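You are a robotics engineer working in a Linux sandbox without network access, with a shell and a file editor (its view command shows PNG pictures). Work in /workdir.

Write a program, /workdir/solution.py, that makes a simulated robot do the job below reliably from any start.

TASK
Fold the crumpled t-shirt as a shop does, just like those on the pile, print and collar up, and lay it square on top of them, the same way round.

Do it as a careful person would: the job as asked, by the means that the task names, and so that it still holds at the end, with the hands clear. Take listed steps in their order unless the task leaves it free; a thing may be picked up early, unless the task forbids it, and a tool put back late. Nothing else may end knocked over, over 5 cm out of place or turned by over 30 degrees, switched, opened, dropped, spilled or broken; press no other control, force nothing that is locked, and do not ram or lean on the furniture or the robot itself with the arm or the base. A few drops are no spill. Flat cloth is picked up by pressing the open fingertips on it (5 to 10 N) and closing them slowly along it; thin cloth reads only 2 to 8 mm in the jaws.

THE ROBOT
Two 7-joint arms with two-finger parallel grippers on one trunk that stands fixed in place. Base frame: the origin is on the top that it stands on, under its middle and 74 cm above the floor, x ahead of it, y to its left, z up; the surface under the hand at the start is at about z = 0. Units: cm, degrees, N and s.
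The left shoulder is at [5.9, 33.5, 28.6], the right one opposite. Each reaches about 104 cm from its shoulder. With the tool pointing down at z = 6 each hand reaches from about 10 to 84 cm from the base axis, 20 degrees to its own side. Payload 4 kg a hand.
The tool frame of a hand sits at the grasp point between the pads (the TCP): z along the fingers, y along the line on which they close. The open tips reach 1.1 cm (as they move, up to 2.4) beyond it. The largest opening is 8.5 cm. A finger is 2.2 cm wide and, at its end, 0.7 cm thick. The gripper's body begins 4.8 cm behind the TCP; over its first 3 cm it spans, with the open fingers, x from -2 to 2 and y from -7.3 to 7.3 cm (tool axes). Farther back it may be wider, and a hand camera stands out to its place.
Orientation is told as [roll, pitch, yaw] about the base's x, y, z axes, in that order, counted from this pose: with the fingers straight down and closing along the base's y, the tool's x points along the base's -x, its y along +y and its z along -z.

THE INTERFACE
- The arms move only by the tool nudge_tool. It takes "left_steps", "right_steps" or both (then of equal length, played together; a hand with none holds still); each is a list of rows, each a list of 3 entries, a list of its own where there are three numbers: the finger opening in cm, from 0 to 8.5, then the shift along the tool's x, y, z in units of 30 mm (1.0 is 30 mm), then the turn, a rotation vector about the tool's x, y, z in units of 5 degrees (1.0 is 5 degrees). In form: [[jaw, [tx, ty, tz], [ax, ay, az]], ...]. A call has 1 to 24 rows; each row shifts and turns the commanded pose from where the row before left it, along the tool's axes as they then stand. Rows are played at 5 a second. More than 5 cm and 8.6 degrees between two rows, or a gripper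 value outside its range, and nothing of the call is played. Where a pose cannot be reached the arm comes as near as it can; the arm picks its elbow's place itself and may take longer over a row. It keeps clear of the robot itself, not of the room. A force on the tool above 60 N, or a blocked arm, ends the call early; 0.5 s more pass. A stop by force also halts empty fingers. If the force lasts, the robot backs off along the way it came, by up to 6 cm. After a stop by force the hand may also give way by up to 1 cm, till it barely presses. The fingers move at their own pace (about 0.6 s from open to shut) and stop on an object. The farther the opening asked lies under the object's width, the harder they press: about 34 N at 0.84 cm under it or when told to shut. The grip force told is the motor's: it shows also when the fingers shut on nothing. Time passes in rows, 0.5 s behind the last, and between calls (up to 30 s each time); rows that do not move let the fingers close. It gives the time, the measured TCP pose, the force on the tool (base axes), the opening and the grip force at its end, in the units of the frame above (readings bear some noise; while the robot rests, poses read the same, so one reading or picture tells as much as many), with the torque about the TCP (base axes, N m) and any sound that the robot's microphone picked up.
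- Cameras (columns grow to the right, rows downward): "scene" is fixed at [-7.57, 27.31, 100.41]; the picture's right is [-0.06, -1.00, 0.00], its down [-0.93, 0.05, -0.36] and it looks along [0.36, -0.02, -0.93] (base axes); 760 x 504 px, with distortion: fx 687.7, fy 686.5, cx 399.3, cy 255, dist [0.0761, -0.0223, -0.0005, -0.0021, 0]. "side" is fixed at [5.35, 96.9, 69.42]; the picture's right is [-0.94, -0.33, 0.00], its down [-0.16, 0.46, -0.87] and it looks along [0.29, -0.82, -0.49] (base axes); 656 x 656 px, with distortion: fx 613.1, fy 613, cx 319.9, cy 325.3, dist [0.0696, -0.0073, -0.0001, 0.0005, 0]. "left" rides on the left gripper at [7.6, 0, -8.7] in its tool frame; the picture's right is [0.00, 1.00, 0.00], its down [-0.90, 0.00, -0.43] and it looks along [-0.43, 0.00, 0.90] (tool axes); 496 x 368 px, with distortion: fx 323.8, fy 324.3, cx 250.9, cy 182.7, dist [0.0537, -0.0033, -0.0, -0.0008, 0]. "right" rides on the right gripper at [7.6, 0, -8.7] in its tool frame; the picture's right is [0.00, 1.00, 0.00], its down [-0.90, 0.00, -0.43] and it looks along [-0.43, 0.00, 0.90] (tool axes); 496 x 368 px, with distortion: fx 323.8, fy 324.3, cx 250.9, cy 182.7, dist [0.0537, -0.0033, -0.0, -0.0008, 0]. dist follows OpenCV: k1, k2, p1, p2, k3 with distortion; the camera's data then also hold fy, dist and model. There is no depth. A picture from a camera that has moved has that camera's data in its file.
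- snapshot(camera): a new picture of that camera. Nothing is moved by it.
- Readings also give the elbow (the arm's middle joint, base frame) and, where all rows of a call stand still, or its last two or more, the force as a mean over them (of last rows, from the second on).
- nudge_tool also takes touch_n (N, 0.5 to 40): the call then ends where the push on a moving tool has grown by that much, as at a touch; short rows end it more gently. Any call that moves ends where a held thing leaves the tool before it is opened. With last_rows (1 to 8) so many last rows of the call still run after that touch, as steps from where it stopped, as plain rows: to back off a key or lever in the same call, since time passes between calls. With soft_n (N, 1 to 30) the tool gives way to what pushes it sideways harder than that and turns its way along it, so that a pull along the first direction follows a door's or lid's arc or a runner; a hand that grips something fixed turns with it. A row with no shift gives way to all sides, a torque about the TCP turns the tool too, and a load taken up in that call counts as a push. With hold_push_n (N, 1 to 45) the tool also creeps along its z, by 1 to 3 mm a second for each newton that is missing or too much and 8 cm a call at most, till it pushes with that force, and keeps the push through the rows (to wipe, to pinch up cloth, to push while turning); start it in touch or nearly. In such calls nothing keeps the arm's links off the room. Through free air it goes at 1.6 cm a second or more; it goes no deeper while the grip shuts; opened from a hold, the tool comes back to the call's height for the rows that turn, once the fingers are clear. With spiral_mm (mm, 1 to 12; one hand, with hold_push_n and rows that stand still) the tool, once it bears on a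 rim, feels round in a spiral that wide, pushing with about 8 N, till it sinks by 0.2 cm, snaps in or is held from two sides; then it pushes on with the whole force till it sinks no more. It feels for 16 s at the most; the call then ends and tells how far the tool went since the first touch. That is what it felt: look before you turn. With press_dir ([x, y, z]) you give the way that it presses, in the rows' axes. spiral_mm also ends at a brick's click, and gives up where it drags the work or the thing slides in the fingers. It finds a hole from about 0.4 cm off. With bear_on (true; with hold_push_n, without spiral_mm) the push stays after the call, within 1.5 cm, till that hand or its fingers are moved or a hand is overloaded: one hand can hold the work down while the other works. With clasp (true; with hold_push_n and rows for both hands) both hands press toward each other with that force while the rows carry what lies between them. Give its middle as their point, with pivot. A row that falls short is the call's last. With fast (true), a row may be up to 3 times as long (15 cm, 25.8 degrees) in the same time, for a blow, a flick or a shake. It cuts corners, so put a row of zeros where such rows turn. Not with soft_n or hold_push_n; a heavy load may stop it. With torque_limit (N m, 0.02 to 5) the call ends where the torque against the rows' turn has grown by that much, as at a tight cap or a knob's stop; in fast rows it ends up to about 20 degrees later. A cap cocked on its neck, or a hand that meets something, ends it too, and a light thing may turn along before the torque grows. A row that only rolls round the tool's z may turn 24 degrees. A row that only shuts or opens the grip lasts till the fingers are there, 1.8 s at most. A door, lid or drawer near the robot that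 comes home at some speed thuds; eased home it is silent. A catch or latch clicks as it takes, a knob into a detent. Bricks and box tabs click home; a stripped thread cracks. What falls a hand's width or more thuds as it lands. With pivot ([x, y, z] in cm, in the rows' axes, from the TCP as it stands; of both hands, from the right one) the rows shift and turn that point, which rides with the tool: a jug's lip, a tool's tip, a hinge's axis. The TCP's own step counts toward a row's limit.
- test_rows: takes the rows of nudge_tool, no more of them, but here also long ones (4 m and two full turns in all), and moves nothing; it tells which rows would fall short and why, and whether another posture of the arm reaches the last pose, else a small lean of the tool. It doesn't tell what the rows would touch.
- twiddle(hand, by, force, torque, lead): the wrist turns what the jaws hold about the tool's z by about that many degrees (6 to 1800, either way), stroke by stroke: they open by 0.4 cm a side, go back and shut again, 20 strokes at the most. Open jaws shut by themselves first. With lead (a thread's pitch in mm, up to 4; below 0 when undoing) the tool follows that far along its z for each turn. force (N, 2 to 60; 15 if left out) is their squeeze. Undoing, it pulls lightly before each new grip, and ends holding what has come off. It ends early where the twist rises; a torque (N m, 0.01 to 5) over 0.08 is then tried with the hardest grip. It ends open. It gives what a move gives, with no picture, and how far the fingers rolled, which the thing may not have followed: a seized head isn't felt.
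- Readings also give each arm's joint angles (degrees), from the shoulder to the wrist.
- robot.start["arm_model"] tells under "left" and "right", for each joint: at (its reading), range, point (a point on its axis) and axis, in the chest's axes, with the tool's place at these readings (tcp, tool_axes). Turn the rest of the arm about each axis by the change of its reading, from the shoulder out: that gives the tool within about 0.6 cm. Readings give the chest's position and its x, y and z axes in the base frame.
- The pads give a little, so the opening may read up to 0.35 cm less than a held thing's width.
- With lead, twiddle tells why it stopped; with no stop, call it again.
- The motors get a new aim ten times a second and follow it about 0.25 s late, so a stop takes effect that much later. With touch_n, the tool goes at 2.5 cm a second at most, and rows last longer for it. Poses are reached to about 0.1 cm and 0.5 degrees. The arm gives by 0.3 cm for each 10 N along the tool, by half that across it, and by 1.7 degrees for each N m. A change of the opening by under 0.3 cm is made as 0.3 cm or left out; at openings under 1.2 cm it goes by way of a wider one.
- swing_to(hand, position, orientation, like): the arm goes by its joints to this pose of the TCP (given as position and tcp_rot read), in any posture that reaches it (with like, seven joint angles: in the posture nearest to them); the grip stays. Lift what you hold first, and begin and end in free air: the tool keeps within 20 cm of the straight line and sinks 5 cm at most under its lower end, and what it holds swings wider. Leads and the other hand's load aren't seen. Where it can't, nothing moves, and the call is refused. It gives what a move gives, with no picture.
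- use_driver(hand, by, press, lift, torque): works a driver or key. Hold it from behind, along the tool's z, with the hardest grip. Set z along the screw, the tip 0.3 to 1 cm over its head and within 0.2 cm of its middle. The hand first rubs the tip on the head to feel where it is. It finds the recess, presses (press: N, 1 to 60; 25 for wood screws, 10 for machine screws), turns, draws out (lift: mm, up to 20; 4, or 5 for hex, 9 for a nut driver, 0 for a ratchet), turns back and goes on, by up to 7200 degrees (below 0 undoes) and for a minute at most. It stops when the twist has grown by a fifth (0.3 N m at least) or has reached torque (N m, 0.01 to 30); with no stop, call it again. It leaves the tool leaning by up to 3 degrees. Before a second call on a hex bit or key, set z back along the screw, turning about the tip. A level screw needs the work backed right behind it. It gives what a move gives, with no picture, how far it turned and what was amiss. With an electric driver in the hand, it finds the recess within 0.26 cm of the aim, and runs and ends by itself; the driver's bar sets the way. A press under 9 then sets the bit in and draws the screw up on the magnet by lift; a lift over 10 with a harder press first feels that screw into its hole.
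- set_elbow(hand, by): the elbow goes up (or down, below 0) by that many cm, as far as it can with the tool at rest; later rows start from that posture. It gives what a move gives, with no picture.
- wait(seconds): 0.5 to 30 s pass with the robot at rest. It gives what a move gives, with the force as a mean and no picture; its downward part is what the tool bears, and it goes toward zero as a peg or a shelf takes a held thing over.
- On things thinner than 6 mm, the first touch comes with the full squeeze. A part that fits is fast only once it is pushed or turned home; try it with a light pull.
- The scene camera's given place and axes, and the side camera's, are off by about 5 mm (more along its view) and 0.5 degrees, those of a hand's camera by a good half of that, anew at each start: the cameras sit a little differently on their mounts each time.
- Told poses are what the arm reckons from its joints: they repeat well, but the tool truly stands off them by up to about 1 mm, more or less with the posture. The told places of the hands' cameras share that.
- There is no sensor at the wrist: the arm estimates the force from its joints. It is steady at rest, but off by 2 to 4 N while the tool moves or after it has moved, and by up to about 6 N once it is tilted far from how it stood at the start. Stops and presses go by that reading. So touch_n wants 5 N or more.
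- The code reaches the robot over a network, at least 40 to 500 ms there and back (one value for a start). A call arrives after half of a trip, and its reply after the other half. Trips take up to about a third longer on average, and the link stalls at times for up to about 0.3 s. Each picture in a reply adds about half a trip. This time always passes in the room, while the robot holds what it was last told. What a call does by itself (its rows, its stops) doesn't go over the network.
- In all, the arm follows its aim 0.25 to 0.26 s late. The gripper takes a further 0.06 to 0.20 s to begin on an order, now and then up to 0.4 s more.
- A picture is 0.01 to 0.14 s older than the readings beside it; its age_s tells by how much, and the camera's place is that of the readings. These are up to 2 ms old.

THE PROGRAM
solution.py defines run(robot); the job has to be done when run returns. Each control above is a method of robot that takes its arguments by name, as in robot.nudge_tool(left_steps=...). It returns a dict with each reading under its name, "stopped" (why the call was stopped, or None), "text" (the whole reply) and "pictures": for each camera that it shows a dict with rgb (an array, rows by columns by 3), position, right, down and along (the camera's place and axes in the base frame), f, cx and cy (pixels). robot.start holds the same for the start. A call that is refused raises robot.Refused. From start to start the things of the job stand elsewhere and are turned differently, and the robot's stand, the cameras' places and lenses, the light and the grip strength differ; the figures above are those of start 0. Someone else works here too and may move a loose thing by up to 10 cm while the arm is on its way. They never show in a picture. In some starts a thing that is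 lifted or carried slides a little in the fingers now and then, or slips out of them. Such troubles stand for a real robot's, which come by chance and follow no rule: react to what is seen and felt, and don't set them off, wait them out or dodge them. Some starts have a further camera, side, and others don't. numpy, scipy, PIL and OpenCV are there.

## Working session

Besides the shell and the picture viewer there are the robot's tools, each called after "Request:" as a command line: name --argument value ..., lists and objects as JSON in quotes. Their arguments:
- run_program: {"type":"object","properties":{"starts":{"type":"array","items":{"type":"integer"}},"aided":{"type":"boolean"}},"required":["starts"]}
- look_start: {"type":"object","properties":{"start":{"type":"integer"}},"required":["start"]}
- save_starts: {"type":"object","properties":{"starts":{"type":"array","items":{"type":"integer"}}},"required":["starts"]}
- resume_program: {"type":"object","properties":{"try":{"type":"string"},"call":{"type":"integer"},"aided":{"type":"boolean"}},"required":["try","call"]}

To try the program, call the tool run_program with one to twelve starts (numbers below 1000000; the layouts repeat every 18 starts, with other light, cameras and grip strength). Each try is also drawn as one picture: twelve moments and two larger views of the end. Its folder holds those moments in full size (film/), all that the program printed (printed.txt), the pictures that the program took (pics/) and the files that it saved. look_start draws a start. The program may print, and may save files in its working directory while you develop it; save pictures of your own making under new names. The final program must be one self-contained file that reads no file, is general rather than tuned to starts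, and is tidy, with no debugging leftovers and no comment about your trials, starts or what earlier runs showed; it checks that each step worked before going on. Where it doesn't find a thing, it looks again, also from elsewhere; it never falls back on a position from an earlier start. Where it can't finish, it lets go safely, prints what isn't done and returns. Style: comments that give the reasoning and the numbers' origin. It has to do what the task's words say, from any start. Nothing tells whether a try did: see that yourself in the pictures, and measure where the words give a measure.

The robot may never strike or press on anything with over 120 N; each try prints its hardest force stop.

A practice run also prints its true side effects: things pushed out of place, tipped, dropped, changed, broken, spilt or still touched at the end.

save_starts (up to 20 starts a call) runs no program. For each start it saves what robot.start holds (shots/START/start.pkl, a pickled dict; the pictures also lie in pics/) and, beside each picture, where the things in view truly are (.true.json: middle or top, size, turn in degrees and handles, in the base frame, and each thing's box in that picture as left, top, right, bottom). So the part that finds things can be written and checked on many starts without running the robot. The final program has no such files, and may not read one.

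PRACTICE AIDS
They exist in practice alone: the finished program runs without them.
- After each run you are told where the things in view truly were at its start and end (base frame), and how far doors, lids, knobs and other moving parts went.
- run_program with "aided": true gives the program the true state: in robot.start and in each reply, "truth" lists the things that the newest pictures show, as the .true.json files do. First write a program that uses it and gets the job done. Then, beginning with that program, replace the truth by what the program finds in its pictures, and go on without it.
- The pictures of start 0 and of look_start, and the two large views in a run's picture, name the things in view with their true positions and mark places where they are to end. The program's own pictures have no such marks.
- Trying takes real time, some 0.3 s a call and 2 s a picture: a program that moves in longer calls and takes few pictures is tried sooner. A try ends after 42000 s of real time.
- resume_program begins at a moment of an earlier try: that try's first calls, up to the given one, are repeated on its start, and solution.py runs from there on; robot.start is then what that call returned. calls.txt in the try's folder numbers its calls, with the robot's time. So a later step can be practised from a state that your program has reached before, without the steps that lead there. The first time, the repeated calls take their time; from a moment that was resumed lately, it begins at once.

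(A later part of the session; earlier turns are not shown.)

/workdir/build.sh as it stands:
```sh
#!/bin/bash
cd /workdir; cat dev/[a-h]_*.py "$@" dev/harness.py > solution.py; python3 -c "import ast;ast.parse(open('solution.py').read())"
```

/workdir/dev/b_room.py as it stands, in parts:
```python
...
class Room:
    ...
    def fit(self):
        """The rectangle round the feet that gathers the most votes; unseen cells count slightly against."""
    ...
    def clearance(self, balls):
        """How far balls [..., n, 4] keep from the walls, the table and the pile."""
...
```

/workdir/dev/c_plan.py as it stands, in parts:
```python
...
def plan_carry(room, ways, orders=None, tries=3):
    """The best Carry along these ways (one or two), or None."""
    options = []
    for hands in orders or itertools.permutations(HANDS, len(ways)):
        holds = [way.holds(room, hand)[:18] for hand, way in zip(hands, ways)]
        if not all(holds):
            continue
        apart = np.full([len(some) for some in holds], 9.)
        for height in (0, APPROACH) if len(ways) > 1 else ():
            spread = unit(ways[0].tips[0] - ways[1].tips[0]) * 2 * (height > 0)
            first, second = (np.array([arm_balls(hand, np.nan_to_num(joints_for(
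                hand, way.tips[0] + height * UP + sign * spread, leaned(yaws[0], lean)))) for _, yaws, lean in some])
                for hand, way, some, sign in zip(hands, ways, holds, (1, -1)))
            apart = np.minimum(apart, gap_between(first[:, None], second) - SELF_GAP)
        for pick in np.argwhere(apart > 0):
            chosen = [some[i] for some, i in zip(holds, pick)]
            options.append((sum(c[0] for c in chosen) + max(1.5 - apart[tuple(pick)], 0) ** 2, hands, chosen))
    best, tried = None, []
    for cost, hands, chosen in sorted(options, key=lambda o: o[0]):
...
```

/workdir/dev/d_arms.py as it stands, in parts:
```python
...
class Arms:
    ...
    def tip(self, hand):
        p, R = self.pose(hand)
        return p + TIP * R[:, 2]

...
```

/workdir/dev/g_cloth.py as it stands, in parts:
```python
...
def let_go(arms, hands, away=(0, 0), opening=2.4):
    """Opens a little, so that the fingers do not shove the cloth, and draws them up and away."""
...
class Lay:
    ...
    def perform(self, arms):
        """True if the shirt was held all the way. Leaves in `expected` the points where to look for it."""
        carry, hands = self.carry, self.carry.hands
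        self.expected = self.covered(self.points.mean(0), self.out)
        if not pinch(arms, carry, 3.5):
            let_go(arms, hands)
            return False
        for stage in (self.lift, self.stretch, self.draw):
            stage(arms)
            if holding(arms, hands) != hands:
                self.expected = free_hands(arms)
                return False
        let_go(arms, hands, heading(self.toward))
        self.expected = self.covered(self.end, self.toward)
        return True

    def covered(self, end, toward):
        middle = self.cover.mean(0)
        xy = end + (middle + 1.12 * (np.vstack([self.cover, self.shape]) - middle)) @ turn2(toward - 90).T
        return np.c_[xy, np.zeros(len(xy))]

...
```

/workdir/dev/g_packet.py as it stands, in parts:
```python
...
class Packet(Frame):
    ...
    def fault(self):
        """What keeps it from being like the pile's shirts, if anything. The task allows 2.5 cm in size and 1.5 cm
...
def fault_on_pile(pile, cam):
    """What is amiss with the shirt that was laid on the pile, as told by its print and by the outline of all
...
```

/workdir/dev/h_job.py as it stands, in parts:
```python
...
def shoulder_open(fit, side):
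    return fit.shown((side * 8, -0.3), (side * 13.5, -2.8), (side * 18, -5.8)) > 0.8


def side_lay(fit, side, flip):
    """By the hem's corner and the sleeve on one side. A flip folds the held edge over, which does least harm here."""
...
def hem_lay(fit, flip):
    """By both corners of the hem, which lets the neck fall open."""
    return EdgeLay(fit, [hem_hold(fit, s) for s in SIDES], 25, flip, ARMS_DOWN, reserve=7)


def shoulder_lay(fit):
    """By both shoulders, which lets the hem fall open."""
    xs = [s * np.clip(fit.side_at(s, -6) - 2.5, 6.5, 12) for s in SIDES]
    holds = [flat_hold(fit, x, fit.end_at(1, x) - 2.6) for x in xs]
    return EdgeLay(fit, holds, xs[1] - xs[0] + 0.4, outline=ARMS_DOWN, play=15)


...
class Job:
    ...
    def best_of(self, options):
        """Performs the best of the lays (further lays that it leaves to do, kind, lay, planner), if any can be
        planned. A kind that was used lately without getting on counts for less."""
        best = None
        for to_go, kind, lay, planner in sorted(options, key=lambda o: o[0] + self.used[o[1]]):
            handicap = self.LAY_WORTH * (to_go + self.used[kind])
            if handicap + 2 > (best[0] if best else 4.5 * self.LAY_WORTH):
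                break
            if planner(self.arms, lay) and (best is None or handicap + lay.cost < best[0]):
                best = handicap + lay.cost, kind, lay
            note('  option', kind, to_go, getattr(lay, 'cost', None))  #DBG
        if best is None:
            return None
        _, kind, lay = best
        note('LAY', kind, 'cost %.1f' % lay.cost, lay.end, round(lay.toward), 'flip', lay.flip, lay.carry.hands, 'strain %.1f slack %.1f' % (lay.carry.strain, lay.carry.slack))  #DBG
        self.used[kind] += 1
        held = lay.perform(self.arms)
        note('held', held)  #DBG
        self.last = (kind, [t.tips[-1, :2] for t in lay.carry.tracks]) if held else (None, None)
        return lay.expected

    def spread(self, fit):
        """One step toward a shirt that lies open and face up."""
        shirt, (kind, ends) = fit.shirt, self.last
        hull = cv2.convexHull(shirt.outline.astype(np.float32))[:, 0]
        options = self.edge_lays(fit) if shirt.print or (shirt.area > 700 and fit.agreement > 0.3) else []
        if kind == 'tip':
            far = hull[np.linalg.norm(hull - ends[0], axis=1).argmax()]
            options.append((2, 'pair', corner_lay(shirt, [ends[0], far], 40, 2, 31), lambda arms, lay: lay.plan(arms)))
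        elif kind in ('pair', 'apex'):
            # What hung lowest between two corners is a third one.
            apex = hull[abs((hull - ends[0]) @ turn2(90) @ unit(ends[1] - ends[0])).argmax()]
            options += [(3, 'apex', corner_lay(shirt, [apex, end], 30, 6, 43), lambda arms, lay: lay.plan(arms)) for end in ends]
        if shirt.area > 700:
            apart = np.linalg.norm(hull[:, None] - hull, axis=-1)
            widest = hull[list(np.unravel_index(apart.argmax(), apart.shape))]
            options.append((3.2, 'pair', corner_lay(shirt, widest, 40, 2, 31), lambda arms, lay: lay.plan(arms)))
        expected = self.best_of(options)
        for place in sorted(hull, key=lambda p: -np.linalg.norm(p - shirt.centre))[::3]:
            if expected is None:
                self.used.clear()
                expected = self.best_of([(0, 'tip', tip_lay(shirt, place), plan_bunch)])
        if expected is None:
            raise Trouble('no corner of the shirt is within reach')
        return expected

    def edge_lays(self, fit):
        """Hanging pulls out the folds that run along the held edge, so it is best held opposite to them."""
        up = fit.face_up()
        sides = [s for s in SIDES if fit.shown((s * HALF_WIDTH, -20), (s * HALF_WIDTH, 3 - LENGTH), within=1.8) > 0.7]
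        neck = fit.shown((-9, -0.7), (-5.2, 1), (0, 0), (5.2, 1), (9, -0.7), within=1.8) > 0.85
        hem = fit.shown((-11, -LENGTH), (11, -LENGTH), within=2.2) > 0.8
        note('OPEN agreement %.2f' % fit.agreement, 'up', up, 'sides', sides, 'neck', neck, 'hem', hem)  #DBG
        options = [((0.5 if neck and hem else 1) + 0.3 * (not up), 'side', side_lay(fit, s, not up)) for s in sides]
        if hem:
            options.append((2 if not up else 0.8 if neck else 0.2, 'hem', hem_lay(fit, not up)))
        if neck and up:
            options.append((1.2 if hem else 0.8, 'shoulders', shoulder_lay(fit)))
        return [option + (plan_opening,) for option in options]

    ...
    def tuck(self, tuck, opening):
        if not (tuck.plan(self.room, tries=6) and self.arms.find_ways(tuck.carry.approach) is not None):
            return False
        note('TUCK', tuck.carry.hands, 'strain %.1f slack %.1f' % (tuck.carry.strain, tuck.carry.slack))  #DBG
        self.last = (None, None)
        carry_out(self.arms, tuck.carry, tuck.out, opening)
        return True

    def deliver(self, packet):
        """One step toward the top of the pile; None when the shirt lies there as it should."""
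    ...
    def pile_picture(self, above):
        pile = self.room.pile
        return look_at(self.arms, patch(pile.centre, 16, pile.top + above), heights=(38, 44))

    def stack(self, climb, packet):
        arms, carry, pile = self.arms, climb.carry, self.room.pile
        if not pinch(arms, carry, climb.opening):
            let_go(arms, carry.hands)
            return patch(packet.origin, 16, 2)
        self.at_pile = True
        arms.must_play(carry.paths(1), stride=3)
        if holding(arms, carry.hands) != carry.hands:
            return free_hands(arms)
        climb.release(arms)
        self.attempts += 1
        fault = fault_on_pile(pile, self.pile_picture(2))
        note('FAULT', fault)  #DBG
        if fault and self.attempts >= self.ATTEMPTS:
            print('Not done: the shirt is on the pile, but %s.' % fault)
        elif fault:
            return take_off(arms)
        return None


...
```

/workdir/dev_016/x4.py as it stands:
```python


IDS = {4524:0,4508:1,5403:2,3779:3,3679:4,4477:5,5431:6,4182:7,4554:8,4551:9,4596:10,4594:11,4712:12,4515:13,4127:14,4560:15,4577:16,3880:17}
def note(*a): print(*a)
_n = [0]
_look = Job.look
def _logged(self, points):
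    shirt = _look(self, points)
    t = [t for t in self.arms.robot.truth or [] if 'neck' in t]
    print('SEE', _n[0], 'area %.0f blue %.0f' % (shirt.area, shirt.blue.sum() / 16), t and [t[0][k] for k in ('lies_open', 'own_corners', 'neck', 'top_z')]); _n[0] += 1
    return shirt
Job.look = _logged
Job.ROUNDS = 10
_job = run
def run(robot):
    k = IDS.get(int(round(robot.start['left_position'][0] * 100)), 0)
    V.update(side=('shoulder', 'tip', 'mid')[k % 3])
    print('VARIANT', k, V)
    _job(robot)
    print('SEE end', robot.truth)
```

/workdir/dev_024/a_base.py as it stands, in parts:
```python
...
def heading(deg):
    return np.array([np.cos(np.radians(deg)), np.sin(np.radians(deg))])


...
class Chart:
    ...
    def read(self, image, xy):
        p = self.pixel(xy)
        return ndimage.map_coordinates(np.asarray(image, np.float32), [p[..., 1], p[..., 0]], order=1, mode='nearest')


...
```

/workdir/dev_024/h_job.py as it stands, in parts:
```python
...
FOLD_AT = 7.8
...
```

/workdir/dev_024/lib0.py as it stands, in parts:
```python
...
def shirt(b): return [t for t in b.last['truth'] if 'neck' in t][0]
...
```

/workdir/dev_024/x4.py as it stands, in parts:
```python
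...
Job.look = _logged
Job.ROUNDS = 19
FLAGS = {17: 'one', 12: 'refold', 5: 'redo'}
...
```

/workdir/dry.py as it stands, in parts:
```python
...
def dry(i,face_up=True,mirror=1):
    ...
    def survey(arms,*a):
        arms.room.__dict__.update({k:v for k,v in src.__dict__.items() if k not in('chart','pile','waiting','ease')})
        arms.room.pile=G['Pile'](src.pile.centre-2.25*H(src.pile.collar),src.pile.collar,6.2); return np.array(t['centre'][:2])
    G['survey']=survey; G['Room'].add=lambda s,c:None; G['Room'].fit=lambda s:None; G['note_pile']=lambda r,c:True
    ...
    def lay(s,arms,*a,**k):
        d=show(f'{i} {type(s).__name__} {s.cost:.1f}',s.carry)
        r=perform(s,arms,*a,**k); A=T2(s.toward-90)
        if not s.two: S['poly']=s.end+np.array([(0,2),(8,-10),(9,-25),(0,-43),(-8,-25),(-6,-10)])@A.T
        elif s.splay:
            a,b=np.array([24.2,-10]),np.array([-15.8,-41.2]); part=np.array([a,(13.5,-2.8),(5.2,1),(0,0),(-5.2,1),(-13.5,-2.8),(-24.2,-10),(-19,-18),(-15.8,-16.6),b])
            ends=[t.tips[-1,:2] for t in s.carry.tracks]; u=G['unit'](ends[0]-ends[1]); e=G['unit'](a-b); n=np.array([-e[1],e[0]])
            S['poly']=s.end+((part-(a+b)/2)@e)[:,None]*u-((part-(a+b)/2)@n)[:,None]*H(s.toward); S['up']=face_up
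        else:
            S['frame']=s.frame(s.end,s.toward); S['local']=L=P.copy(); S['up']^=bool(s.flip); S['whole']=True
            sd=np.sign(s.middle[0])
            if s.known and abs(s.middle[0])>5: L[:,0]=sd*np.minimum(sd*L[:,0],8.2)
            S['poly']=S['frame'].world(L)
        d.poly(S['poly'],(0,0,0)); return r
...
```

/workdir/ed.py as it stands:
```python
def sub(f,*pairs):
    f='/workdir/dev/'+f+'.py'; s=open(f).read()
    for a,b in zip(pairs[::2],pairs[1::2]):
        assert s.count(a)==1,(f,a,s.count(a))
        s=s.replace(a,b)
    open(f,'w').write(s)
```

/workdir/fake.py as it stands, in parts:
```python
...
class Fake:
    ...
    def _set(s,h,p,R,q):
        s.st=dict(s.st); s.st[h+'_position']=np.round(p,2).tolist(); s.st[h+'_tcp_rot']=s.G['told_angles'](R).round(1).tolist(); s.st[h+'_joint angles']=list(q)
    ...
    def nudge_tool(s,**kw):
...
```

```bash
cd /workdir && grep -n "reserve\|FOLD_AT" dev/[a-h]_*.py | cut -c1-170; sed -n 112,215p dev/h_job.py
```

```text
dev/g_cloth.py:132:    span: the hands' distance with the edge taut. If it may be longer by some `reserve`, it is felt by force.
dev/g_cloth.py:138:    def __init__(self, points, closings, out, span, shape, flips=(False, True), reserve=0, splay=None,
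dev/g_cloth.py:141:        self.flips, self.reserve, self.splay, self.lean, self.play = flips, reserve, splay, lean, play
dev/g_cloth.py:154:        loose = np.clip(apart, 20, max(20, 0.8 * self.span)) if self.reserve else (min(apart, self.span) - 1) * self.two
dev/g_cloth.py:254:        if not self.reserve:
dev/g_cloth.py:260:            farther = p + sign * along * self.reserve / 2
dev/g_cloth.py:290:        arms.must_play(self.descent, stride=3.2 if self.two and not self.reserve else 4.4)
dev/h_job.py:7:FOLD_AT = np.array([7.5, 7.8])
dev/h_job.py:23:def corner_lay(shirt, places, span, reserve, depth):
dev/h_job.py:27:    half = (span + reserve) / 2
dev/h_job.py:30:               reserve=reserve, splay=60, spare=max(depth - 34, 4))
dev/h_job.py:73:    return EdgeLay(fit, [upper, hem_hold(fit, side)], 30, flip, reserve=8)
dev/h_job.py:81:    return EdgeLay(fit, [hem_hold(fit, s) for s in SIDES], 25, flip, ARMS_DOWN, reserve=7)
dev/h_job.py:97:    return np.c_[side * FOLD_AT, (SHOULDER_Y, HEM_Y)]
dev/h_job.py:280:            off = np.array([folds[folded[0]][:3].mean(), folds[folded[0]][-3:].mean()]) - FOLD_AT
dev/h_job.py:281:            grips = fold_line(fit, flat[0] * (FOLD_AT - np.clip(off / 2, -0.6, 0.6)))
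dev/h_job.py:284:        lines = [s * FOLD_AT for s in flat] or [s * (folds[s][[0, -1]] - 2) for s in folded]
    def merit(ends, toward):
        frame = lay.frame(ends, toward)
        return sum(0.5 * arms.room.ease.pair(*map(frame.world, usual_fold_line(s))) for s in SIDES)

    return lay.plan(arms, merit)


def plan_folding(arms, lay):
    """Placed so that the other two folds are possible."""
    room = arms.room
    later = [(usual_fold_line(-np.sign(lay.middle[0])), SIDE_TUCK), (cross_line(), HEM_TUCK)]

    def merit(ends, toward):
        return sum(room.ease.pair(*map(lay.frame(ends, toward).world, grips)) for grips, _ in later)

    def check(end, toward):
        tucks = [Tuck(lay.frame(end, toward), *fold) for fold in later]
        if not all(tuck.plan(room) for tuck in tucks):
            return np.inf
        return sum(tuck.carry.strain / 3 + 2 * max(0.8 - tuck.carry.slack, 0) for tuck in tucks)

    return lay.plan(arms, merit, check)


def plan_bunch(arms, lay):
    """Placed so that two hands can reach both ends of what trails."""
    return lay.plan(arms, lambda ends, toward: 2 * arms.room.ease.pair(ends, ends - 38 * heading(toward)))


class Job:
    """Looks at the shirt, takes the step that its state calls for, and looks again.
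    Each step returns the points at which the shirt is to be looked for next."""
    ROUNDS = 45  # a run without mishap takes about 10
    MISHAPS = 8
    ATTEMPTS = 3  # at laying it on the pile
    CLIMBS = (Climb, OneHandClimb)
    LAY_WORTH = 8  # how much awkwardness of a plan weighs as much as one more lay

    def __init__(self, arms):
        self.arms, self.room = arms, arms.room
        self.last, self.used = (None, None), collections.Counter()
        self.refolds, self.attempts, self.at_pile = 0, 0, False
        self.undone = 'the shirt is not yet spread out, folded or on the pile'

    def look(self, points):
        arms = self.arms
        try:
            return see_shirt(arms, points)
        except Trouble:
            return see_shirt(arms, take_off(arms) if self.at_pile else
                             patch(survey(arms, [arms.picture('scene')], self.room.pile), 24))

    def run(self):
        arms, room, pictures, mishaps = self.arms, self.room, self.arms.robot.start['pictures'], 0
        cams = [arms.mark(name, pictures[name]) for name in ('scene', 'side', 'left', 'right') if name in pictures]
        expected = patch(survey(arms, cams), 20)
        room.waiting = {h: drawn_in(room, h, arms.joints(h)) for h in HANDS}
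        room.ease = Ease(room)
        for _ in range(self.ROUNDS):
            try:
                expected = self.step(self.look(expected))
            except Trouble as trouble:
                note('TROUBLE', trouble)  #DBG
                mishaps, self.last = mishaps + 1, (None, None)
                if mishaps > self.MISHAPS:
                    raise
                put_down = free_hands(arms)
                expected = expected if put_down is None else put_down
            if expected is None:
                return
        raise Trouble('it would not lie well enough')

    def step(self, shirt):
        fit, self.at_pile = Fit(shirt), False
        if shirt.print and shirt.area < 620 and fit.end_at(-1, 0) > -29:
            packet = Packet(shirt)
            note('PACKET', packet.size.round(1), 'jut %.1f fill %.2f' % (packet.jutting, packet.filled), packet.disc.round(1), packet.fault(), [round(packet.side_at(1, y) + packet.side_at(-1, y), 1) for y in range(8, -10, -4)], self.room.pile.local(packet.origin).round(1), round(wrap(packet.collar - self.room.pile.collar)))  #DBG
            self.used.clear()
            if not packet.fault() or self.refolds >= self.ATTEMPTS:
                return self.deliver(packet)
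            self.refolds += 1
        elif shirt.print:
            expected = self.fold(fit)
            if expected is not None:
                return expected
        self.undone = 'the shirt is not yet spread out, folded or on the pile'
        return self.spread(Fit(shirt) if shirt.print else fit)

    def best_of(self, options):
        """Performs the best of the lays (further lays that it leaves to do, kind, lay, planner), if any can be
        planned. A kind that was used lately without getting on counts for less."""
        best = None
        for to_go, kind, lay, planner in sorted(options, key=lambda o: o[0] + self.used[o[1]]):
            handicap = self.LAY_WORTH * (to_go + self.used[kind])
            if handicap + 2 > (best[0] if best else 4.5 * self.LAY_WORTH):
                break
            if planner(self.arms, lay) and (best is None or handicap + lay.cost < best[0]):
                best = handicap + lay.cost, kind, lay
            note('  option', kind, to_go, getattr(lay, 'cost', None))  #DBG
        if best is None:
            return None
        _, kind, lay = best
        note('LAY', kind, 'cost %.1f' % lay.cost, lay.end, round(lay.toward), 'flip', lay.flip, lay.carry.hands, 'strain %.1f slack %.1f' % (lay.carry.strain, lay.carry.slack))  #DBG
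        self.used[kind] += 1
```

```bash
cd /workdir && cat > /tmp/e3.py <<'EOF'
import sys; sys.path.insert(0,'/workdir')
from ed import sub
sub('h_job',
'''    ROUNDS = 45  # a run without mishap takes about 10
''','''    ROUNDS = 45  # from a heap to the pile takes about 10 without mishap
    REDO = 13  # the rounds that must be left to undo a bad fold and make it again
''',
'''        self.last, self.used = (None, None), collections.Counter()
        self.refolds, self.attempts, self.at_pile = 0, 0, False
''','''        self.steps, self.ends, self.used = [None], None, collections.Counter()
        self.rounds_left, self.attempts, self.at_pile = self.ROUNDS, 0, False
''',
'''        for _ in range(self.ROUNDS):
            try:
''','''        while self.rounds_left:
            self.rounds_left -= 1
            try:
''',
'''                mishaps, self.last = mishaps + 1, (None, None)
''','''                mishaps += 1
                self.steps.append('mishap')
''',
'''            if not packet.fault() or self.refolds >= self.ATTEMPTS:
                return self.deliver(packet)
            self.refolds += 1
''','''            if not packet.fault() or self.rounds_left < self.REDO:
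                return self.deliver(packet)
''',
'''        best = None
        for to_go, kind, lay, planner in sorted(options, key=lambda o: o[0] + self.used[o[1]]):
            handicap = self.LAY_WORTH * (to_go + self.used[kind])
''','''        best = None
        for to_go, kind, lay, planner in sorted(options, key=lambda o: o[0] + self.used[o[1], o[2].flips]):
            handicap = self.LAY_WORTH * (to_go + self.used[kind, lay.flips])
''',
'''        self.used[kind] += 1
''','''        self.used[kind, lay.flips] += 1
''',
'''        self.last = (kind, [t.tips[-1, :2] for t in lay.carry.tracks]) if held else (None, None)
        return lay.expected
''','''        self.steps.append(kind if held else 'slip')
        self.ends = [self.arms.tip(hand)[:2] for hand in lay.carry.hands]
        return lay.expected
''',
'''        shirt, (kind, ends) = fit.shirt, self.last
''','''        shirt, kind, ends = fit.shirt, self.steps[-1], self.ends
''',
'''        options = [((0.5 if neck and hem else 1) + 0.3 * (not up), 'side', side_lay(fit, s, not up)) for s in sides]
        if hem:
            options.append((2 if not up else 0.8 if neck else 0.2, 'hem', hem_lay(fit, not up)))
        if neck and up:
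            options.append((1.2 if hem else 0.8, 'shoulders', shoulder_lay(fit)))
''','''        options = []
        for s in sides:
            to_go, kind = (0.3, 'flank') if shoulder_open(fit, s) else (0.5 if neck and hem else 1, 'side')
            options.append((to_go + 0.3 * (not up), kind, side_lay(fit, s, not up)))
        if hem:
            options.append((2 if not up else 1.6 if neck else 0.2, 'hem', hem_lay(fit, not up)))
        if fit.shirt.print or (neck and up):
            options.append((2.2 if not neck else 1.2 if hem else 0.8, 'shoulders', shoulder_lay(fit)))
''',
'''        lines = [s * FOLD_AT''','''        if self.steps[-2:] == ['fold', 'fold']:  # what hanging by the side has not opened twice, it will not
            return None
        lines = [s * FOLD_AT''',
'''        self.last = (None, None)
        carry_out''','''        self.steps.append('tuck')
        carry_out''',
'''        fault = fault_on_pile(pile, self.pile_picture(2))
''','''        fault = fault_on_pile(pile, self.pile_picture(2)) or packet.fault()
''',
'''        if fault and self.attempts >= self.ATTEMPTS:
''','''        if fault and (self.attempts >= self.ATTEMPTS or self.rounds_left < self.REDO):
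''')
sub('g_cloth',
'''        let_go(arms, hands, heading(self.toward))
        self.expected = self.covered(self.end, self.toward)
''','''        self.ends = [arms.tip(hand)[:2] for hand in hands]
        let_go(arms, hands, heading(self.toward))
        self.expected = self.covered(np.mean(self.ends, 0), self.toward)
''',
'''        """True if the shirt was held all the way. Leaves in `expected` the points where to look for it."""
        carry, hands = self.carry, self.carry.hands
''','''        """True if the shirt was held all the way. Leaves in `expected` the points where to look for it,
        and in `ends` those where the hands let go of it."""
        carry, hands, self.ends = self.carry, self.carry.hands, None
''')
sub('h_job',
'''        self.steps.append(kind if held else 'slip')
        self.ends = [self.arms.tip(hand)[:2] for hand in lay.carry.hands]
''','''        self.steps.append(kind if held else 'slip')
        self.ends = lay.ends
''')
EOF
python3 /tmp/e3.py; grep -n "self.last\|refolds" dev/[a-h]_*.py; sed -i 's/s.known and/not s.reserve and/' dry.py; sed -i "s/^Job.ROUNDS = 19/Job.ROUNDS = 24; Job.REDO = 10/; s/^FLAGS = .*/FLAGS = {}/" dev/x4.py; cat fake.py; ./build.sh dev/x4.py
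```

```text
"""kinematic stand-in for quick offline checks of the planning code"""
import pickle,json,numpy as np,glob,sys,os
class Fake:
    class Refused(Exception): pass
    def __init__(s,i,G):
        s.G=G; s.start=pickle.load(open(f'/workdir/shots/{i}/start.pkl','rb')); s.st=dict(s.start)
        T={}
        for f in sorted(glob.glob(f'/workdir/shots/{i}/pics/*.true.json')):
            for t in json.load(open(f))['things']: T[tuple(t['centre'])]=t
        s.start['truth']=list(T.values()); s.st['text']=''
    def _set(s,h,p,R,q):
        s.st=dict(s.st); s.st[h+'_position']=np.round(p,2).tolist(); s.st[h+'_tcp_rot']=s.G['told_angles'](R).round(1).tolist(); s.st[h+'_joint angles']=list(q)
    def swing_to(s,hand,position,orientation,like):
        s._set(hand,position,s.G['tool'](orientation[2],orientation[1],orientation[0]),like); return s.st
    def nudge_tool(s,**kw):
        G=s.G
        for h in('left','right'):
            if h+'_steps' in kw:
                r=s.st[h+'_tcp_rot']; p=np.array(s.st[h+'_position']); R=G['tool'](r[2],r[1],r[0])
                for j,t,a in kw[h+'_steps']:
                    p=p+R@np.array(t)*3; R=R@G['Rotation'].from_rotvec(np.array(a)*5,degrees=True).as_matrix()
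                s._set(h,p,R,G['inverse'](h,p,R)); s.st[h+'_finger_gap']=max(j,.4)
        return s.st
    def wait(s,seconds): return s.st
    def snapshot(s,camera):
        cam=dict(s.start['pictures'][camera]); cam['rgb']=cam['rgb']*0+1
        if camera in('left','right'):
            r=s.st[camera+'_tcp_rot']; R=s.G['tool'](r[2],r[1],r[0]); cam.update(position=s.st[camera+'_position']+R@s.G['LENS'],right=R[:,1],down=R@(-.902,0,-.431),along=R@(-.431,0,.902))
        return {'pictures':{camera:cam}}
if __name__=='__main__':
    os.makedirs('/tmp/fk',exist_ok=True); os.chdir('/tmp/fk')
    for i in map(int,sys.argv[1:]):
        G={}; exec(open('/workdir/solution.py').read(),G); G['run'](Fake(i,G)); print('==',i); os.system("grep -v '^        ' log.txt | cut -c1-150")
```

```bash
cd /workdir && python3 - <<'EOF'
s=open('fake.py').read()
a=s.index("    def nudge_tool"); b=s.index("    def wait")
s=s[:a]+'''    def nudge_tool(s,**kw):
        G=s.G; H=[h for h in('left','right') if h+'_steps' in kw]; s.st=dict(s.st,stopped=None)
        P={h:np.array(s.st[h+'_position']) for h in H}; R={h:G['tool'](*s.st[h+'_tcp_rot'][::-1]) for h in H}
        limit=None
        if 'touch_n' in kw and len(H)==2: limit=np.linalg.norm(P['left']-P['right'])*s.rng.uniform(1.0,1.5)
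        worst=9
        for k in range(len(kw[H[0]+'_steps'])):
            for h in H:
                j,t,a=kw[h+'_steps'][k]
                P[h]=P[h]+R[h]@np.array(t)*3; R[h]=R[h]@G['Rotation'].from_rotvec(np.array(a)*5,degrees=True).as_matrix()
                q=np.array(s.st[h+'_joint angles'],float); goal=np.r_[P[h]-31*R[h][:,2],31*R[h].ravel()]
                for _ in range(4):
                    _,w,A=G['forward'](h,np.vstack([q,q+.01*np.eye(7)])); pl=np.c_[w,31*A.reshape(-1,9)]
                    q=q+np.clip(np.linalg.lstsq((pl[1:]-pl[0]).T/.01,goal-pl[0],rcond=.01)[0],-15,15)
                s._set(h,P[h],R[h],q); s.st[h+'_finger_gap']=max(j,.4); s.st[h+'_finger_force']=30
            B={h:G['arm_balls'](h,np.array(s.st[h+'_joint angles'],float)) for h in('left','right')}
            worst=min(worst,G['gap_between'](*B.values()),*([s.room.clearance(b) for b in B.values()] if s.room else []))
            if limit and np.linalg.norm(P['left']-P['right'])>limit: s.st['stopped']='touch'; break
        if worst<0.3: G['print']('TIGHT %.1f'%worst)
        return s.st
'''+s[b:]
s=s.replace("s.G=G;","s.G=G; s.room=None; s.rng=np.random.default_rng(i);")
open('fake.py','w').write(s)
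s=open('dry.py').read()
s=s.replace("        arms.room.pile=G['Pile']","        r.room=arms.room; arms.room.pile=G['Pile']").replace("\\\\|^span","")
open('dry.py','w').write(s)
EOF
export OMP_NUM_THREADS=1; (timeout 560 python3 dry.py 0 8 5 11 > /tmp/d1.txt 2>&1 &  timeout 560 python3 dry.py 16 14 2 7 > /tmp/d2.txt 2>&1; wait); cat /tmp/d1.txt /tmp/d2.txt | cut -c1-130
```

```text
LAYOUT 0
LAY tip cost 0.9 [48. 30.] 30 flip False ['right'] strain 0.6 slack 1.7
LAY pair cost 0.3 [48. 30.] 0 flip True ['left', 'right'] strain 0.3 slack 1.0
span 42.0 planned 40
  down 0 [ 0. -0.  0.] 0 1.3
LAY flank cost 6.9 [12. 30.] 150 flip False ['left', 'right'] strain 5.5 slack 0.5
span 26.0 planned 30
  down 0 [-0. -0.  0.] 0 0.7
LAY fold cost 2.4 [42. 21.] 345 flip False ['left', 'right'] strain 1.2 slack 2.2
TUCK ['left', 'right'] strain 1.4 slack 1.7
TUCK ['right', 'left'] strain 1.7 slack 1.2
SLIDE right 25 [  0.   0. -60.] 25 [[36.0, 29.0, 75.0], [42.0, 13.0, 90.0], [47.0, -1.0, 90.0], [48.0, -14.0, 90.0], [45.0, -25.0,
SLIDE right 10 [  0.   0. 134.] 10 [[45.0, -23.0, 74.0], [45.0, -32.0, 30.0], [46.0, -26.0, -14.0]]
CLIMB ['left', 'right'] strain 4.7 slack 0.9 [[[-0.0, -0.0], [9.0, 18.0]], [[-1.0, -16.0], [0.0, 18.0]]]
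== 0 30 s
LAYOUT 8
LAY tip cost 1.4 [51. -9.] 330 flip False ['left'] strain 0.0 slack 1.0
LAY pair cost 6.9 [15.  3.] 136 flip False ['right', 'left'] strain 2.3 slack 0.8
span 38.0 planned 40
  down 0 [-0. -0.  0.] 0 0.6
LAY apex cost 11.9 [ 33. -12.] 300 flip False ['right', 'left'] strain 2.5 slack 0.4
span 30.0 planned 30
  down 0 [0. 0. 0.] 0 0.9
LAY shoulders cost 15.9 [24. 15.] 76 flip False ['right', 'left'] strain 3.9 slack 0.5
LAY fold cost 17.7 [15.  0.] 150 flip False ['left', 'right'] strain 6.0 slack 0.2
TUCK ['left', 'right'] strain 2.9 slack 0.9
TUCK ['left', 'right'] strain 2.5 slack 1.0
SLIDE left 8 [ 0.  0. 91.] 8 [[25.0, 1.0, 61.0], [36.0, 2.0, 75.0]]
CLIMB ['left', 'right'] strain 2.7 slack 1.0 [[[0.0, 0.0], [-9.0, 9.0]], [[8.0, 0.0], [0.0, -9.0]]]
== 8 48 s
LAYOUT 5
LAY tip cost 0.3 [42. 27.] 89 flip False ['right'] strain 0.0 slack 1.1
LAY pair cost 0.1 [51. 27.] -1 flip True ['left', 'right'] strain 0.2 slack 1.7
span 42.0 planned 40
  down 0 [-0. -0.  0.] 0 2.8
LAY flank cost 2.9 [18. 27.] 134 flip False ['left', 'right'] strain 2.7 slack 1.2
span 34.0 planned 30
  down 0 [-0. -0.  0.] 0 1.3
LAY fold cost 2.0 [48.  6.] 344 flip False ['left', 'right'] strain 1.3 slack 1.8
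TUCK ['left', 'right'] strain 1.4 slack 1.3
TUCK ['right', 'left'] strain 1.9 slack 1.6
SLIDE right 28 [   0.   10. -137.] 28 [[42.0, 14.0, 73.0], [50.0, 1.0, 100.0], [53.0, -12.0, 92.0], [54.0, -24.0, 88.0], [53.0, -3
SLIDE right 13 [  0.   0. 118.] 13 [[54.0, -33.0, 88.0], [50.0, -43.0, 52.0], [53.0, -44.0, 4.0], [54.0, -33.0, -8.0]]
CLIMB ['left', 'right'] strain 17.3 slack 0.8 [[[12.0, 29.0], [27.0, 45.0]], [[2.0, -16.0], [27.0, 9.0]]]
== 5 25 s
LAYOUT 11
LAY tip cost 0.6 [ 57. -12.] 345 flip False ['left'] strain 0.0 slack 1.4
LAY pair cost 0.5 [45. -3.] 45 flip False ['right', 'left'] strain 0.0 slack 1.5
span 32.7 planned 40
  down 0 [-0.  0.  0.] 0 2.6
LAY flank cost 4.9 [24.  0.] 135 flip False ['right', 'left'] strain 2.5 slack 1.0
span 28.0 planned 30
  down 0 [0. 0. 0.] 0 1.1
LAY fold cost 3.8 [42. -3.] 390 flip False ['right', 'left'] strain 1.4 slack 1.0
TIGHT -0.2
TUCK ['right', 'left'] strain 1.3 slack 1.3
TUCK ['right', 'left'] strain 2.2 slack 0.7
SLIDE right 13 [ 0.  0. 60.] 13 [[38.0, -12.0, -60.0], [41.0, -13.0, -16.0], [52.0, -12.0, 32.0], [62.0, -18.0, 68.0]]
CLIMB ['left', 'right'] strain 8.1 slack 1.0 [[[-13.0, 10.0], [-9.0, 36.0]], [[8.0, -1.0], [0.0, -9.0]]]
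== 11 30 s
LAYOUT 16
LAY tip cost 5.5 [ 51. -18.] 330 flip False ['left'] strain 0.3 slack 1.0
LAY pair cost 8.5 [9. 0.] 150 flip False ['right', 'left'] strain 4.7 slack 0.4
TIGHT 0.0
span 40.0 planned 40
  down 0 [-0. -0.  0.] 0 0.0
LAY shoulders cost 11.5 [30.  6.] 60 flip False ['left', 'right'] strain 1.9 slack 1.2
LAY fold cost 19.5 [21. -3.] 134 flip False ['left', 'right'] strain 4.3 slack 0.8
TIGHT 0.2
TIGHT 0.2
TIGHT 0.3
TUCK ['left', 'right'] strain 2.4 slack 0.9
TUCK ['left', 'right'] strain 2.4 slack 1.7
SLIDE left 6 [ 0.  0. 75.] 6 [[31.0, -5.0, 45.0], [41.0, -9.0, 78.0]]
CLIMB ['left', 'right'] strain 4.2 slack 0.9 [[[0.0, 0.0], [0.0, 18.0]], [[8.0, 0.0], [0.0, -9.0]]]
== 16 47 s
LAYOUT 14
LAY tip cost 7.9 [12. 18.] 0 flip False ['left'] strain 4.5 slack 0.6
LAY pair cost 45.5 [ 9. -3.] 195 flip True ['right', 'left'] strain 4.6 slack 0.8
span 42.0 planned 40
  down 0 [-0.  0.  0.] 0 0.5
LAY shoulders cost 38.2 [27. -6.] 300 flip False ['left', 'right'] strain 1.1 slack 1.2
LAY fold cost 38.6 [9. 6.] 180 flip False ['right', 'left'] strain 9.4 slack 0.6
TUCK ['right', 'left'] strain 2.4 slack 1.1
TUCK ['left', 'right'] strain 3.4 slack 1.2
SLIDE right 20 [   0.  -20. -121.] 35 [[17.0, 0.0, 269.0], [19.0, 12.0, 248.0], [18.0, 13.0, 200.0], [12.0, 15.0, 164.0], [1.0, 18
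SLIDE left 7 [ -0. -20.  29.] 16 [[-8.0, 20.0, 164.0], [-19.0, 25.0, 196.0], [-26.0, 38.0, 196.0], [-28.0, 51.0, 176.0]]
SLIDE left 10 [-0. 20. 80.] 10 [[-24.0, 31.0, 200.0], [-27.0, 45.0, 184.0], [-26.0, 57.0, 168.0]]
CLIMB ['left'] strain 3.2 slack 0.6 [[[-8.0, 2.0], [-36.0, 9.0]]]
== 14 81 s
LAYOUT 2
LAY tip cost 0.1 [48. 33.] 60 flip False ['left'] strain 0.0 slack 2.5
LAY pair cost 0.0 [51.  0.] 0 flip True ['left', 'right'] strain 0.0 slack 1.3
span 35.3 planned 40
  down 0 [-0. -0.  0.] 0 1.3
TIGHT 0.3
TIGHT 0.3
LAY flank cost 1.8 [ 33. -21.] 270 flip False ['left', 'right'] strain 1.3 slack 1.2
span 26.0 planned 30
  down 0 [0. 0. 0.] 0 1.3
LAY fold cost 2.9 [ 30. -24.] 255 flip False ['left', 'right'] strain 1.3 slack 0.8
TUCK ['left', 'right'] strain 1.2 slack 1.6
TUCK ['right', 'left'] strain 2.0 slack 0.7
SLIDE right 15 [   0.  -10. -165.] 15 [[26.0, -15.0, 165.0], [38.0, -28.0, 117.0], [46.0, -40.0, 69.0], [46.0, -51.0, 21.0]]
CLIMB ['left', 'right'] strain 15.7 slack 0.2 [[[15.0, 46.0], [36.0, 27.0]], [[0.0, 0.0], [-9.0, 0.0]]]
== 2 25 s
LAYOUT 7
LAY tip cost 0.9 [48. 30.] 30 flip False ['right'] strain 0.4 slack 1.8
LAY pair cost 0.2 [45. 21.] 345 flip True ['left', 'right'] strain 0.1 slack 1.6
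span 40.0 planned 40
  down 0 [-0. -0.  0.] 0 2.4
LAY flank cost 5.2 [15. 33.] 180 flip False ['left', 'right'] strain 4.2 slack 1.3
span 36.0 planned 30
  down 0 [ 0. -0.  0.] 0 0.9
LAY fold cost 1.8 [45. 36.] 15 flip False ['left', 'right'] strain 1.0 slack 2.1
TUCK ['left', 'right'] strain 1.9 slack 1.4
TUCK ['right', 'left'] strain 0.8 slack 1.2
SLIDE right 20 [   0.   20. -105.] 30 [[36.0, 40.0, 105.0], [44.0, 32.0, 106.0], [48.0, 16.0, 98.0], [53.0, 2.0, 98.0], [55.0, -15
SLIDE right 11 [  0.   0. -72.] 11 [[53.0, -24.0, 78.0], [49.0, -34.0, 38.0], [50.0, -35.0, -10.0]]
SLIDE right 9 [   0.    0. -178.] 9 [[49.0, -29.0, 62.0], [49.0, -36.0, 14.0], [50.0, -29.0, -34.0]]
CLIMB ['left', 'right'] strain 2.5 slack 0.8 [[[6.0, 5.0], [0.0, 18.0]], [[0.0, 0.0], [0.0, 9.0]]]
== 7 26 s
```

```bash
cd /workdir && python3 - <<'EOF'
s=open('fake.py').read()
s=s.replace("            worst=min(worst,G['gap_between'](*B.values()),*([s.room.clearance(b) for b in B.values()] if s.room else []))",
"""            g=[G['gap_between'](*B.values())]+([s.room.clearance(b) for b in B.values()] if s.room else [])
            if min(g)<worst: worst=min(g); info=(k,len(kw[H[0]+'_steps']),np.round(g,1),[np.round(P[h]) for h in H],kw[H[0]+'_steps'][k][0])""")
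s=s.replace("'TIGHT %.1f'%worst)","'TIGHT',*info)")
open('fake.py','w').write(s)
EOF
export OMP_NUM_THREADS=1; (timeout 560 python3 dry.py 11 2 1 3 4 6 9 > /tmp/d1.txt 2>&1 &  timeout 560 python3 dry.py 16 10 12 13 15 17 > /tmp/d2.txt 2>&1; wait); cat /tmp/d1.txt /tmp/d2.txt | grep -v "^span\|^  down 0" | sed 's/ flip False//; s/.left./L/; s/.right./R/; s/strain/st/; s/array//g' | cut -c1-110
```

```text
LAYOUT 11
LAY tip cost 0.6 [ 57. -12.] 345 [L] st 0.0 slack 1.4
LAY pair cost 0.5 [45. -3.] 45 [R, L] st 0.0 slack 1.5
LAY flank cost 4.9 [24.  0.] 135 [R, L] st 2.5 slack 1.0
LAY fold cost 3.8 [42. -3.] 390 [R, L] st 1.4 slack 1.0
TIGHT 1 3 [13.1 -0.2  5.4] [([34., 13., 10.]), ([ 53., -18.,   9.])] 2.4
TUCK [R, L] st 1.3 slack 1.3
TUCK [R, L] st 2.2 slack 0.7
SLIDER13 [ 0.  0. 60.] 13 [[38.0, -12.0, -60.0], [41.0, -13.0, -16.0], [52.0, -12.0, 32.0], [62.0, -18.0, 68.0
CLIMB [L, R] st 8.1 slack 1.0 [[[-13.0, 10.0], [-9.0, 36.0]], [[8.0, -1.0], [0.0, -9.0]]]
== 11 32 s
LAYOUT 2
LAY tip cost 0.1 [48. 33.] 60 [L] st 0.0 slack 2.5
LAY pair cost 0.0 [51.  0.] 0 flip True [L, R] st 0.0 slack 1.3
TIGHT 1 3 [19.5  0.3  0.3] [([52., 18., 10.]), ([ 52., -18.,  10.])] 2.4
TIGHT 0 1 [ 8.9  0.3 26.1] [([24.,  0., 49.])] 8.5
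LAY flank cost 1.8 [ 33. -21.] 270 [L, R] st 1.3 slack 1.2
LAY fold cost 2.9 [ 30. -24.] 255 [L, R] st 1.3 slack 0.8
TUCK [L, R] st 1.2 slack 1.6
TUCK [R, L] st 2.0 slack 0.7
SLIDER15 [   0.  -10. -165.] 15 [[26.0, -15.0, 165.0], [38.0, -28.0, 117.0], [46.0, -40.0, 69.0], [46.0, -51.0
CLIMB [L, R] st 15.7 slack 0.2 [[[15.0, 46.0], [36.0, 27.0]], [[0.0, 0.0], [-9.0, 0.0]]]
== 2 28 s
LAYOUT 1
LAY tip cost 0.4 [36. 12.] 104 [R] st 0.3 slack 1.6
LAY pair cost 0.8 [48.  0.] 44 flip True [L, R] st 0.2 slack 1.1
TIGHT 2 3 [21.2  0.1  0.6] [([35., 15., 13.]), ([ 62., -14.,  13.])] 2.4
LAY flank cost 5.0 [ 36. -27.] 284 [L, R] st 2.7 slack 0.9
LAY fold cost 3.4 [48. -6.] 60 [L, R] st 1.8 slack 0.7
TIGHT 18 19 [21.7 -2.   2. ] [([33.,  4.,  4.]), ([ 64., -15.,   4.])] 0.0
TIGHT 0 1 [21.7 -2.   2. ] [([33.,  4.,  4.]), ([ 64., -15.,   4.])] 2.4
TIGHT 0 3 [21.8 -2.   1. ] [([33.,  5.,  6.]), ([ 64., -14.,   6.])] 2.4
TIGHT 0 1 [18.6  0.3 18.4] [([ 40., -14.,  49.])] 8.5
TUCK [L, R] st 0.9 slack 2.6
TUCK [R, L] st 1.0 slack 1.6
SLIDER14 [  0.   0. 179.] 14 [[39.0, -10.0, 149.0], [47.0, -17.0, 95.0], [58.0, -25.0, 47.0], [61.0, -37.0, 11
CLIMB [L, R] st 4.6 slack 0.9 [[[2.0, 32.0], [-9.0, 18.0]], [[-0.0, 0.0], [-9.0, -9.0]]]
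== 1 26 s
LAYOUT 3
LAY tip cost 0.0 [45. 21.] 90 [R] st 0.1 slack 0.9
LAY pair cost 0.0 [48. 30.] 0 flip True [L, R] st 0.0 slack 2.6
LAY flank cost 3.4 [45.  3.] 315 [R, L] st 2.8 slack 0.8
LAY fold cost 1.8 [51.  3.] 345 [R, L] st 1.3 slack 1.0
TIGHT 2 3 [20.3  0.1  5.2] [([57., 20., 13.]), ([ 48., -15.,  13.])] 2.4
TUCK [R, L] st 1.3 slack 1.4
TUCK [L, R] st 2.9 slack 0.1
SLIDER13 [  0.   0. 105.] 13 [[42.0, -1.0, -105.0], [48.0, -11.0, -62.0], [49.0, -13.0, -14.0], [51.0, -21.0, 
CLIMB [L, R] st 8.1 slack 0.5 [[[-3.0, 8.0], [18.0, 27.0]], [[12.0, -10.0], [0.0, -9.0]]]
== 3 16 s
LAYOUT 4
LAY tip cost 0.3 [45. 33.] 60 [L] st 0.0 slack 1.3
LAY pair cost 0.2 [48.  0.] 0 flip True [L, R] st 0.4 slack 0.9
LAY flank cost 3.3 [ 30. -18.] 270 [L, R] st 1.5 slack 0.7
LAY fold cost 5.6 [42.  3.] 15 [L, R] st 2.0 slack 1.8
TUCK [L, R] st 2.8 slack 1.2
TUCK [L, R] st 1.3 slack 1.4
SLIDER21 [  0.   0. 135.] 21 [[33.0, 7.0, 105.0], [41.0, -9.0, 61.0], [40.0, -21.0, 49.0], [42.0, -34.0, 29.0]
CLIMB [L, R] st 19.5 slack 0.3 [[[12.0, 46.0], [54.0, 27.0]], [[0.0, 0.0], [-27.0, 0.0]]]
== 4 31 s
LAYOUT 6
LAY tip cost 0.1 [42. 24.] 91 [R] st 0.0 slack 1.1
LAY pair cost 0.0 [51.  3.] 1 flip True [L, R] st 0.0 slack 2.2
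LAY flank cost 2.0 [ 36. -15.] 271 [L, R] st 0.8 slack 1.4
LAY fold cost 2.4 [ 30. -15.] 256 [L, R] st 1.0 slack 0.7
TUCK [R, L] st 0.7 slack 1.0
TUCK [R, L] st 1.2 slack 1.1
SLIDEL15 [   0.   10. -134.] 15 [[26.0, -6.0, 166.0], [35.0, -2.0, 128.0], [46.0, -7.0, 80.0], [50.0, -16.0, 3
CLIMB [L, R] st 4.6 slack 0.8 [[[-1.0, 8.0], [9.0, 9.0]], [[-0.0, 0.0], [0.0, -18.0]]]
== 6 25 s
LAYOUT 9
LAY tip cost 0.1 [48. 33.] 60 [L] st 0.0 slack 1.1
LAY pair cost 0.0 [48. -3.] 345 flip True [L, R] st 0.0 slack 2.2
LAY flank cost 1.3 [ 30. -24.] 255 [L, R] st 1.1 slack 1.1
LAY fold cost 2.2 [ 33. -15.] 255 [L, R] st 1.0 slack 0.6
TUCK [R, L] st 1.3 slack 1.2
TUCK [R, L] st 1.1 slack 1.9
SLIDER15 [   0.    0. -165.] 15 [[29.0, -6.0, 165.0], [41.0, -11.0, 122.0], [48.0, -17.0, 74.0], [51.0, -27.0,
CLIMB [L, R] st 7.2 slack 0.6 [[[0.0, 8.0], [27.0, 9.0]], [[-0.0, 0.0], [0.0, -9.0]]]
== 9 21 s
LAYOUT 16
LAY tip cost 5.5 [ 51. -18.] 330 [L] st 0.3 slack 1.0
LAY pair cost 8.5 [9. 0.] 150 [R, L] st 4.7 slack 0.4
TIGHT 3 4 [4.4 6.1 0. ] [([ 28., -34.,  36.]), ([49., -1., 36.])] 0.0
LAY shoulders cost 11.5 [30.  6.] 60 [L, R] st 1.9 slack 1.2
LAY fold cost 19.5 [21. -3.] 134 [L, R] st 4.3 slack 0.8
TIGHT 18 19 [13.5  0.2  3. ] [([34., 10.,  4.]), ([  8., -15.,   4.])] 0.0
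TIGHT 0 1 [13.5  0.2  3. ] [([34., 10.,  4.]), ([  8., -15.,   4.])] 2.4
TIGHT 0 3 [13.2  0.3  4.9] [([33., 11.,  6.]), ([  7., -14.,   6.])] 2.4
TUCK [L, R] st 2.4 slack 0.9
TUCK [L, R] st 2.4 slack 1.7
SLIDEL6 [ 0.  0. 75.] 6 [[31.0, -5.0, 45.0], [41.0, -9.0, 78.0]]
CLIMB [L, R] st 4.2 slack 0.9 [[[0.0, 0.0], [0.0, 18.0]], [[8.0, 0.0], [0.0, -9.0]]]
== 16 45 s
LAYOUT 10
LAY tip cost 0.6 [36.  6.] 120 [R] st 0.2 slack 1.3
LAY pair cost 0.9 [39.  3.] 60 flip True [L, R] st 0.3 slack 1.1
TIGHT 2 3 [25.4  6.   0.3] [([22., 14., 13.]), ([58., -7., 13.])] 2.4
LAY flank cost 6.3 [45.  3.] 46 [R, L] st 2.9 slack 1.0
TIGHT 0 3 [6.7 0.2 0.9] [([36., 12.,  6.]), ([55., -5.,  6.])] 2.4
LAY fold cost 3.1 [39.  3.] 60 [R, L] st 1.4 slack 0.9
TUCK [R, L] st 0.8 slack 1.9
TUCK [L, R] st 2.6 slack 0.7
SLIDEL9 [0. 0. 1.] 9 [[40.0, -7.0, -29.0], [47.0, -15.0, 16.0], [48.0, -19.0, 64.0]]
CLIMB [L, R] st 5.5 slack 1.0 [[[0.0, -0.0], [0.0, 27.0]], [[8.0, -2.0], [0.0, -9.0]]]
== 10 27 s
LAYOUT 12
LAY tip cost 0.0 [42. 18.] 90 [R] st 0.0 slack 1.3
LAY pair cost 0.0 [45. 30.] 0 flip True [L, R] st 0.0 slack 1.5
LAY flank cost 3.7 [ 30. -21.] 255 [L, R] st 2.7 slack 0.8
LAY fold cost 2.8 [48.  9.] 15 [L, R] st 1.5 slack 2.1
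TUCK [L, R] st 2.4 slack 1.3
TUCK [L, R] st 1.5 slack 1.6
SLIDER17 [  0.   0. 150.] 17 [[39.0, 13.0, 105.0], [44.0, 1.0, 69.0], [47.0, -11.0, 21.0], [51.0, -23.0, 9.0],
CLIMB [L, R] st 7.4 slack 0.8 [[[1.0, 8.0], [27.0, 9.0]], [[-0.0, 0.0], [0.0, -18.0]]]
== 12 21 s
LAYOUT 13
LAY tip cost 0.6 [33.  6.] 120 [R] st 0.2 slack 1.4
LAY pair cost 1.6 [39.  3.] 60 flip True [L, R] st 0.6 slack 0.8
LAY flank cost 7.1 [39.  6.] 60 [R, L] st 3.0 slack 0.7
TIGHT 0 3 [10.5 -0.2  1. ] [([26., 16.,  6.]), ([52., -1.,  5.])] 2.4
LAY fold cost 3.9 [39.  3.] 60 [R, L] st 1.9 slack 0.9
TIGHT 18 19 [18.6  0.1  1.3] [([24., 12.,  4.]), ([54., -6.,  4.])] 0.0
TIGHT 0 1 [18.6  0.1  1.3] [([24., 12.,  4.]), ([54., -6.,  4.])] 2.4
TUCK [R, L] st 0.8 slack 1.9
TUCK [L, R] st 2.7 slack 0.7
SLIDER8 [ 0.  0. 91.] 8 [[40.0, -7.0, -29.0], [49.0, -16.0, 20.0]]
CLIMB [L, R] st 5.8 slack 0.8 [[[-8.0, 3.0], [0.0, 27.0]], [[-0.0, 0.0], [0.0, -9.0]]]
== 13 24 s
LAYOUT 15
LAY tip cost 0.1 [45. 33.] 60 [L] st 0.0 slack 2.0
LAY pair cost 0.0 [48. -3.] 345 flip True [L, R] st 0.0 slack 2.1
LAY flank cost 1.3 [ 30. -24.] 255 [L, R] st 1.1 slack 1.1
LAY fold cost 2.2 [ 27. -27.] 240 [L, R] st 1.1 slack 1.2
TUCK [L, R] st 0.6 slack 2.1
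TUCK [R, L] st 2.1 slack 0.8
SLIDER16 [   0.  -10. -149.] 16 [[26.0, -17.0, 151.0], [35.0, -29.0, 102.0], [43.0, -43.0, 54.0], [45.0, -56.0
CLIMB [L, R] st 13.8 slack 0.8 [[[2.0, 48.0], [27.0, 36.0]], [[0.0, 0.0], [-9.0, 0.0]]]
== 15 26 s
LAYOUT 17
LAY tip cost 0.6 [51. 21.] 14 [R] st 0.2 slack 1.4
LAY pair cost 0.3 [45. 21.] 344 flip True [L, R] st 0.1 slack 1.3
LAY flank cost 5.1 [15. 33.] 179 [L, R] st 4.2 slack 0.9
LAY fold cost 1.6 [45. 36.] 14 [L, R] st 0.7 slack 1.0
TUCK [L, R] st 1.9 slack 1.5
TUCK [R, L] st 1.0 slack 0.9
SLIDEL16 [  0. -10. 134.] 16 [[36.0, 40.0, 104.0], [41.0, 28.0, 109.0], [45.0, 17.0, 85.0], [46.0, 4.0, 37.0]]
CLIMB [L, R] st 4.6 slack 1.0 [[[-1.0, 8.0], [-9.0, 0.0]], [[10.0, -12.0], [18.0, 0.0]]]
== 17 21 s
```

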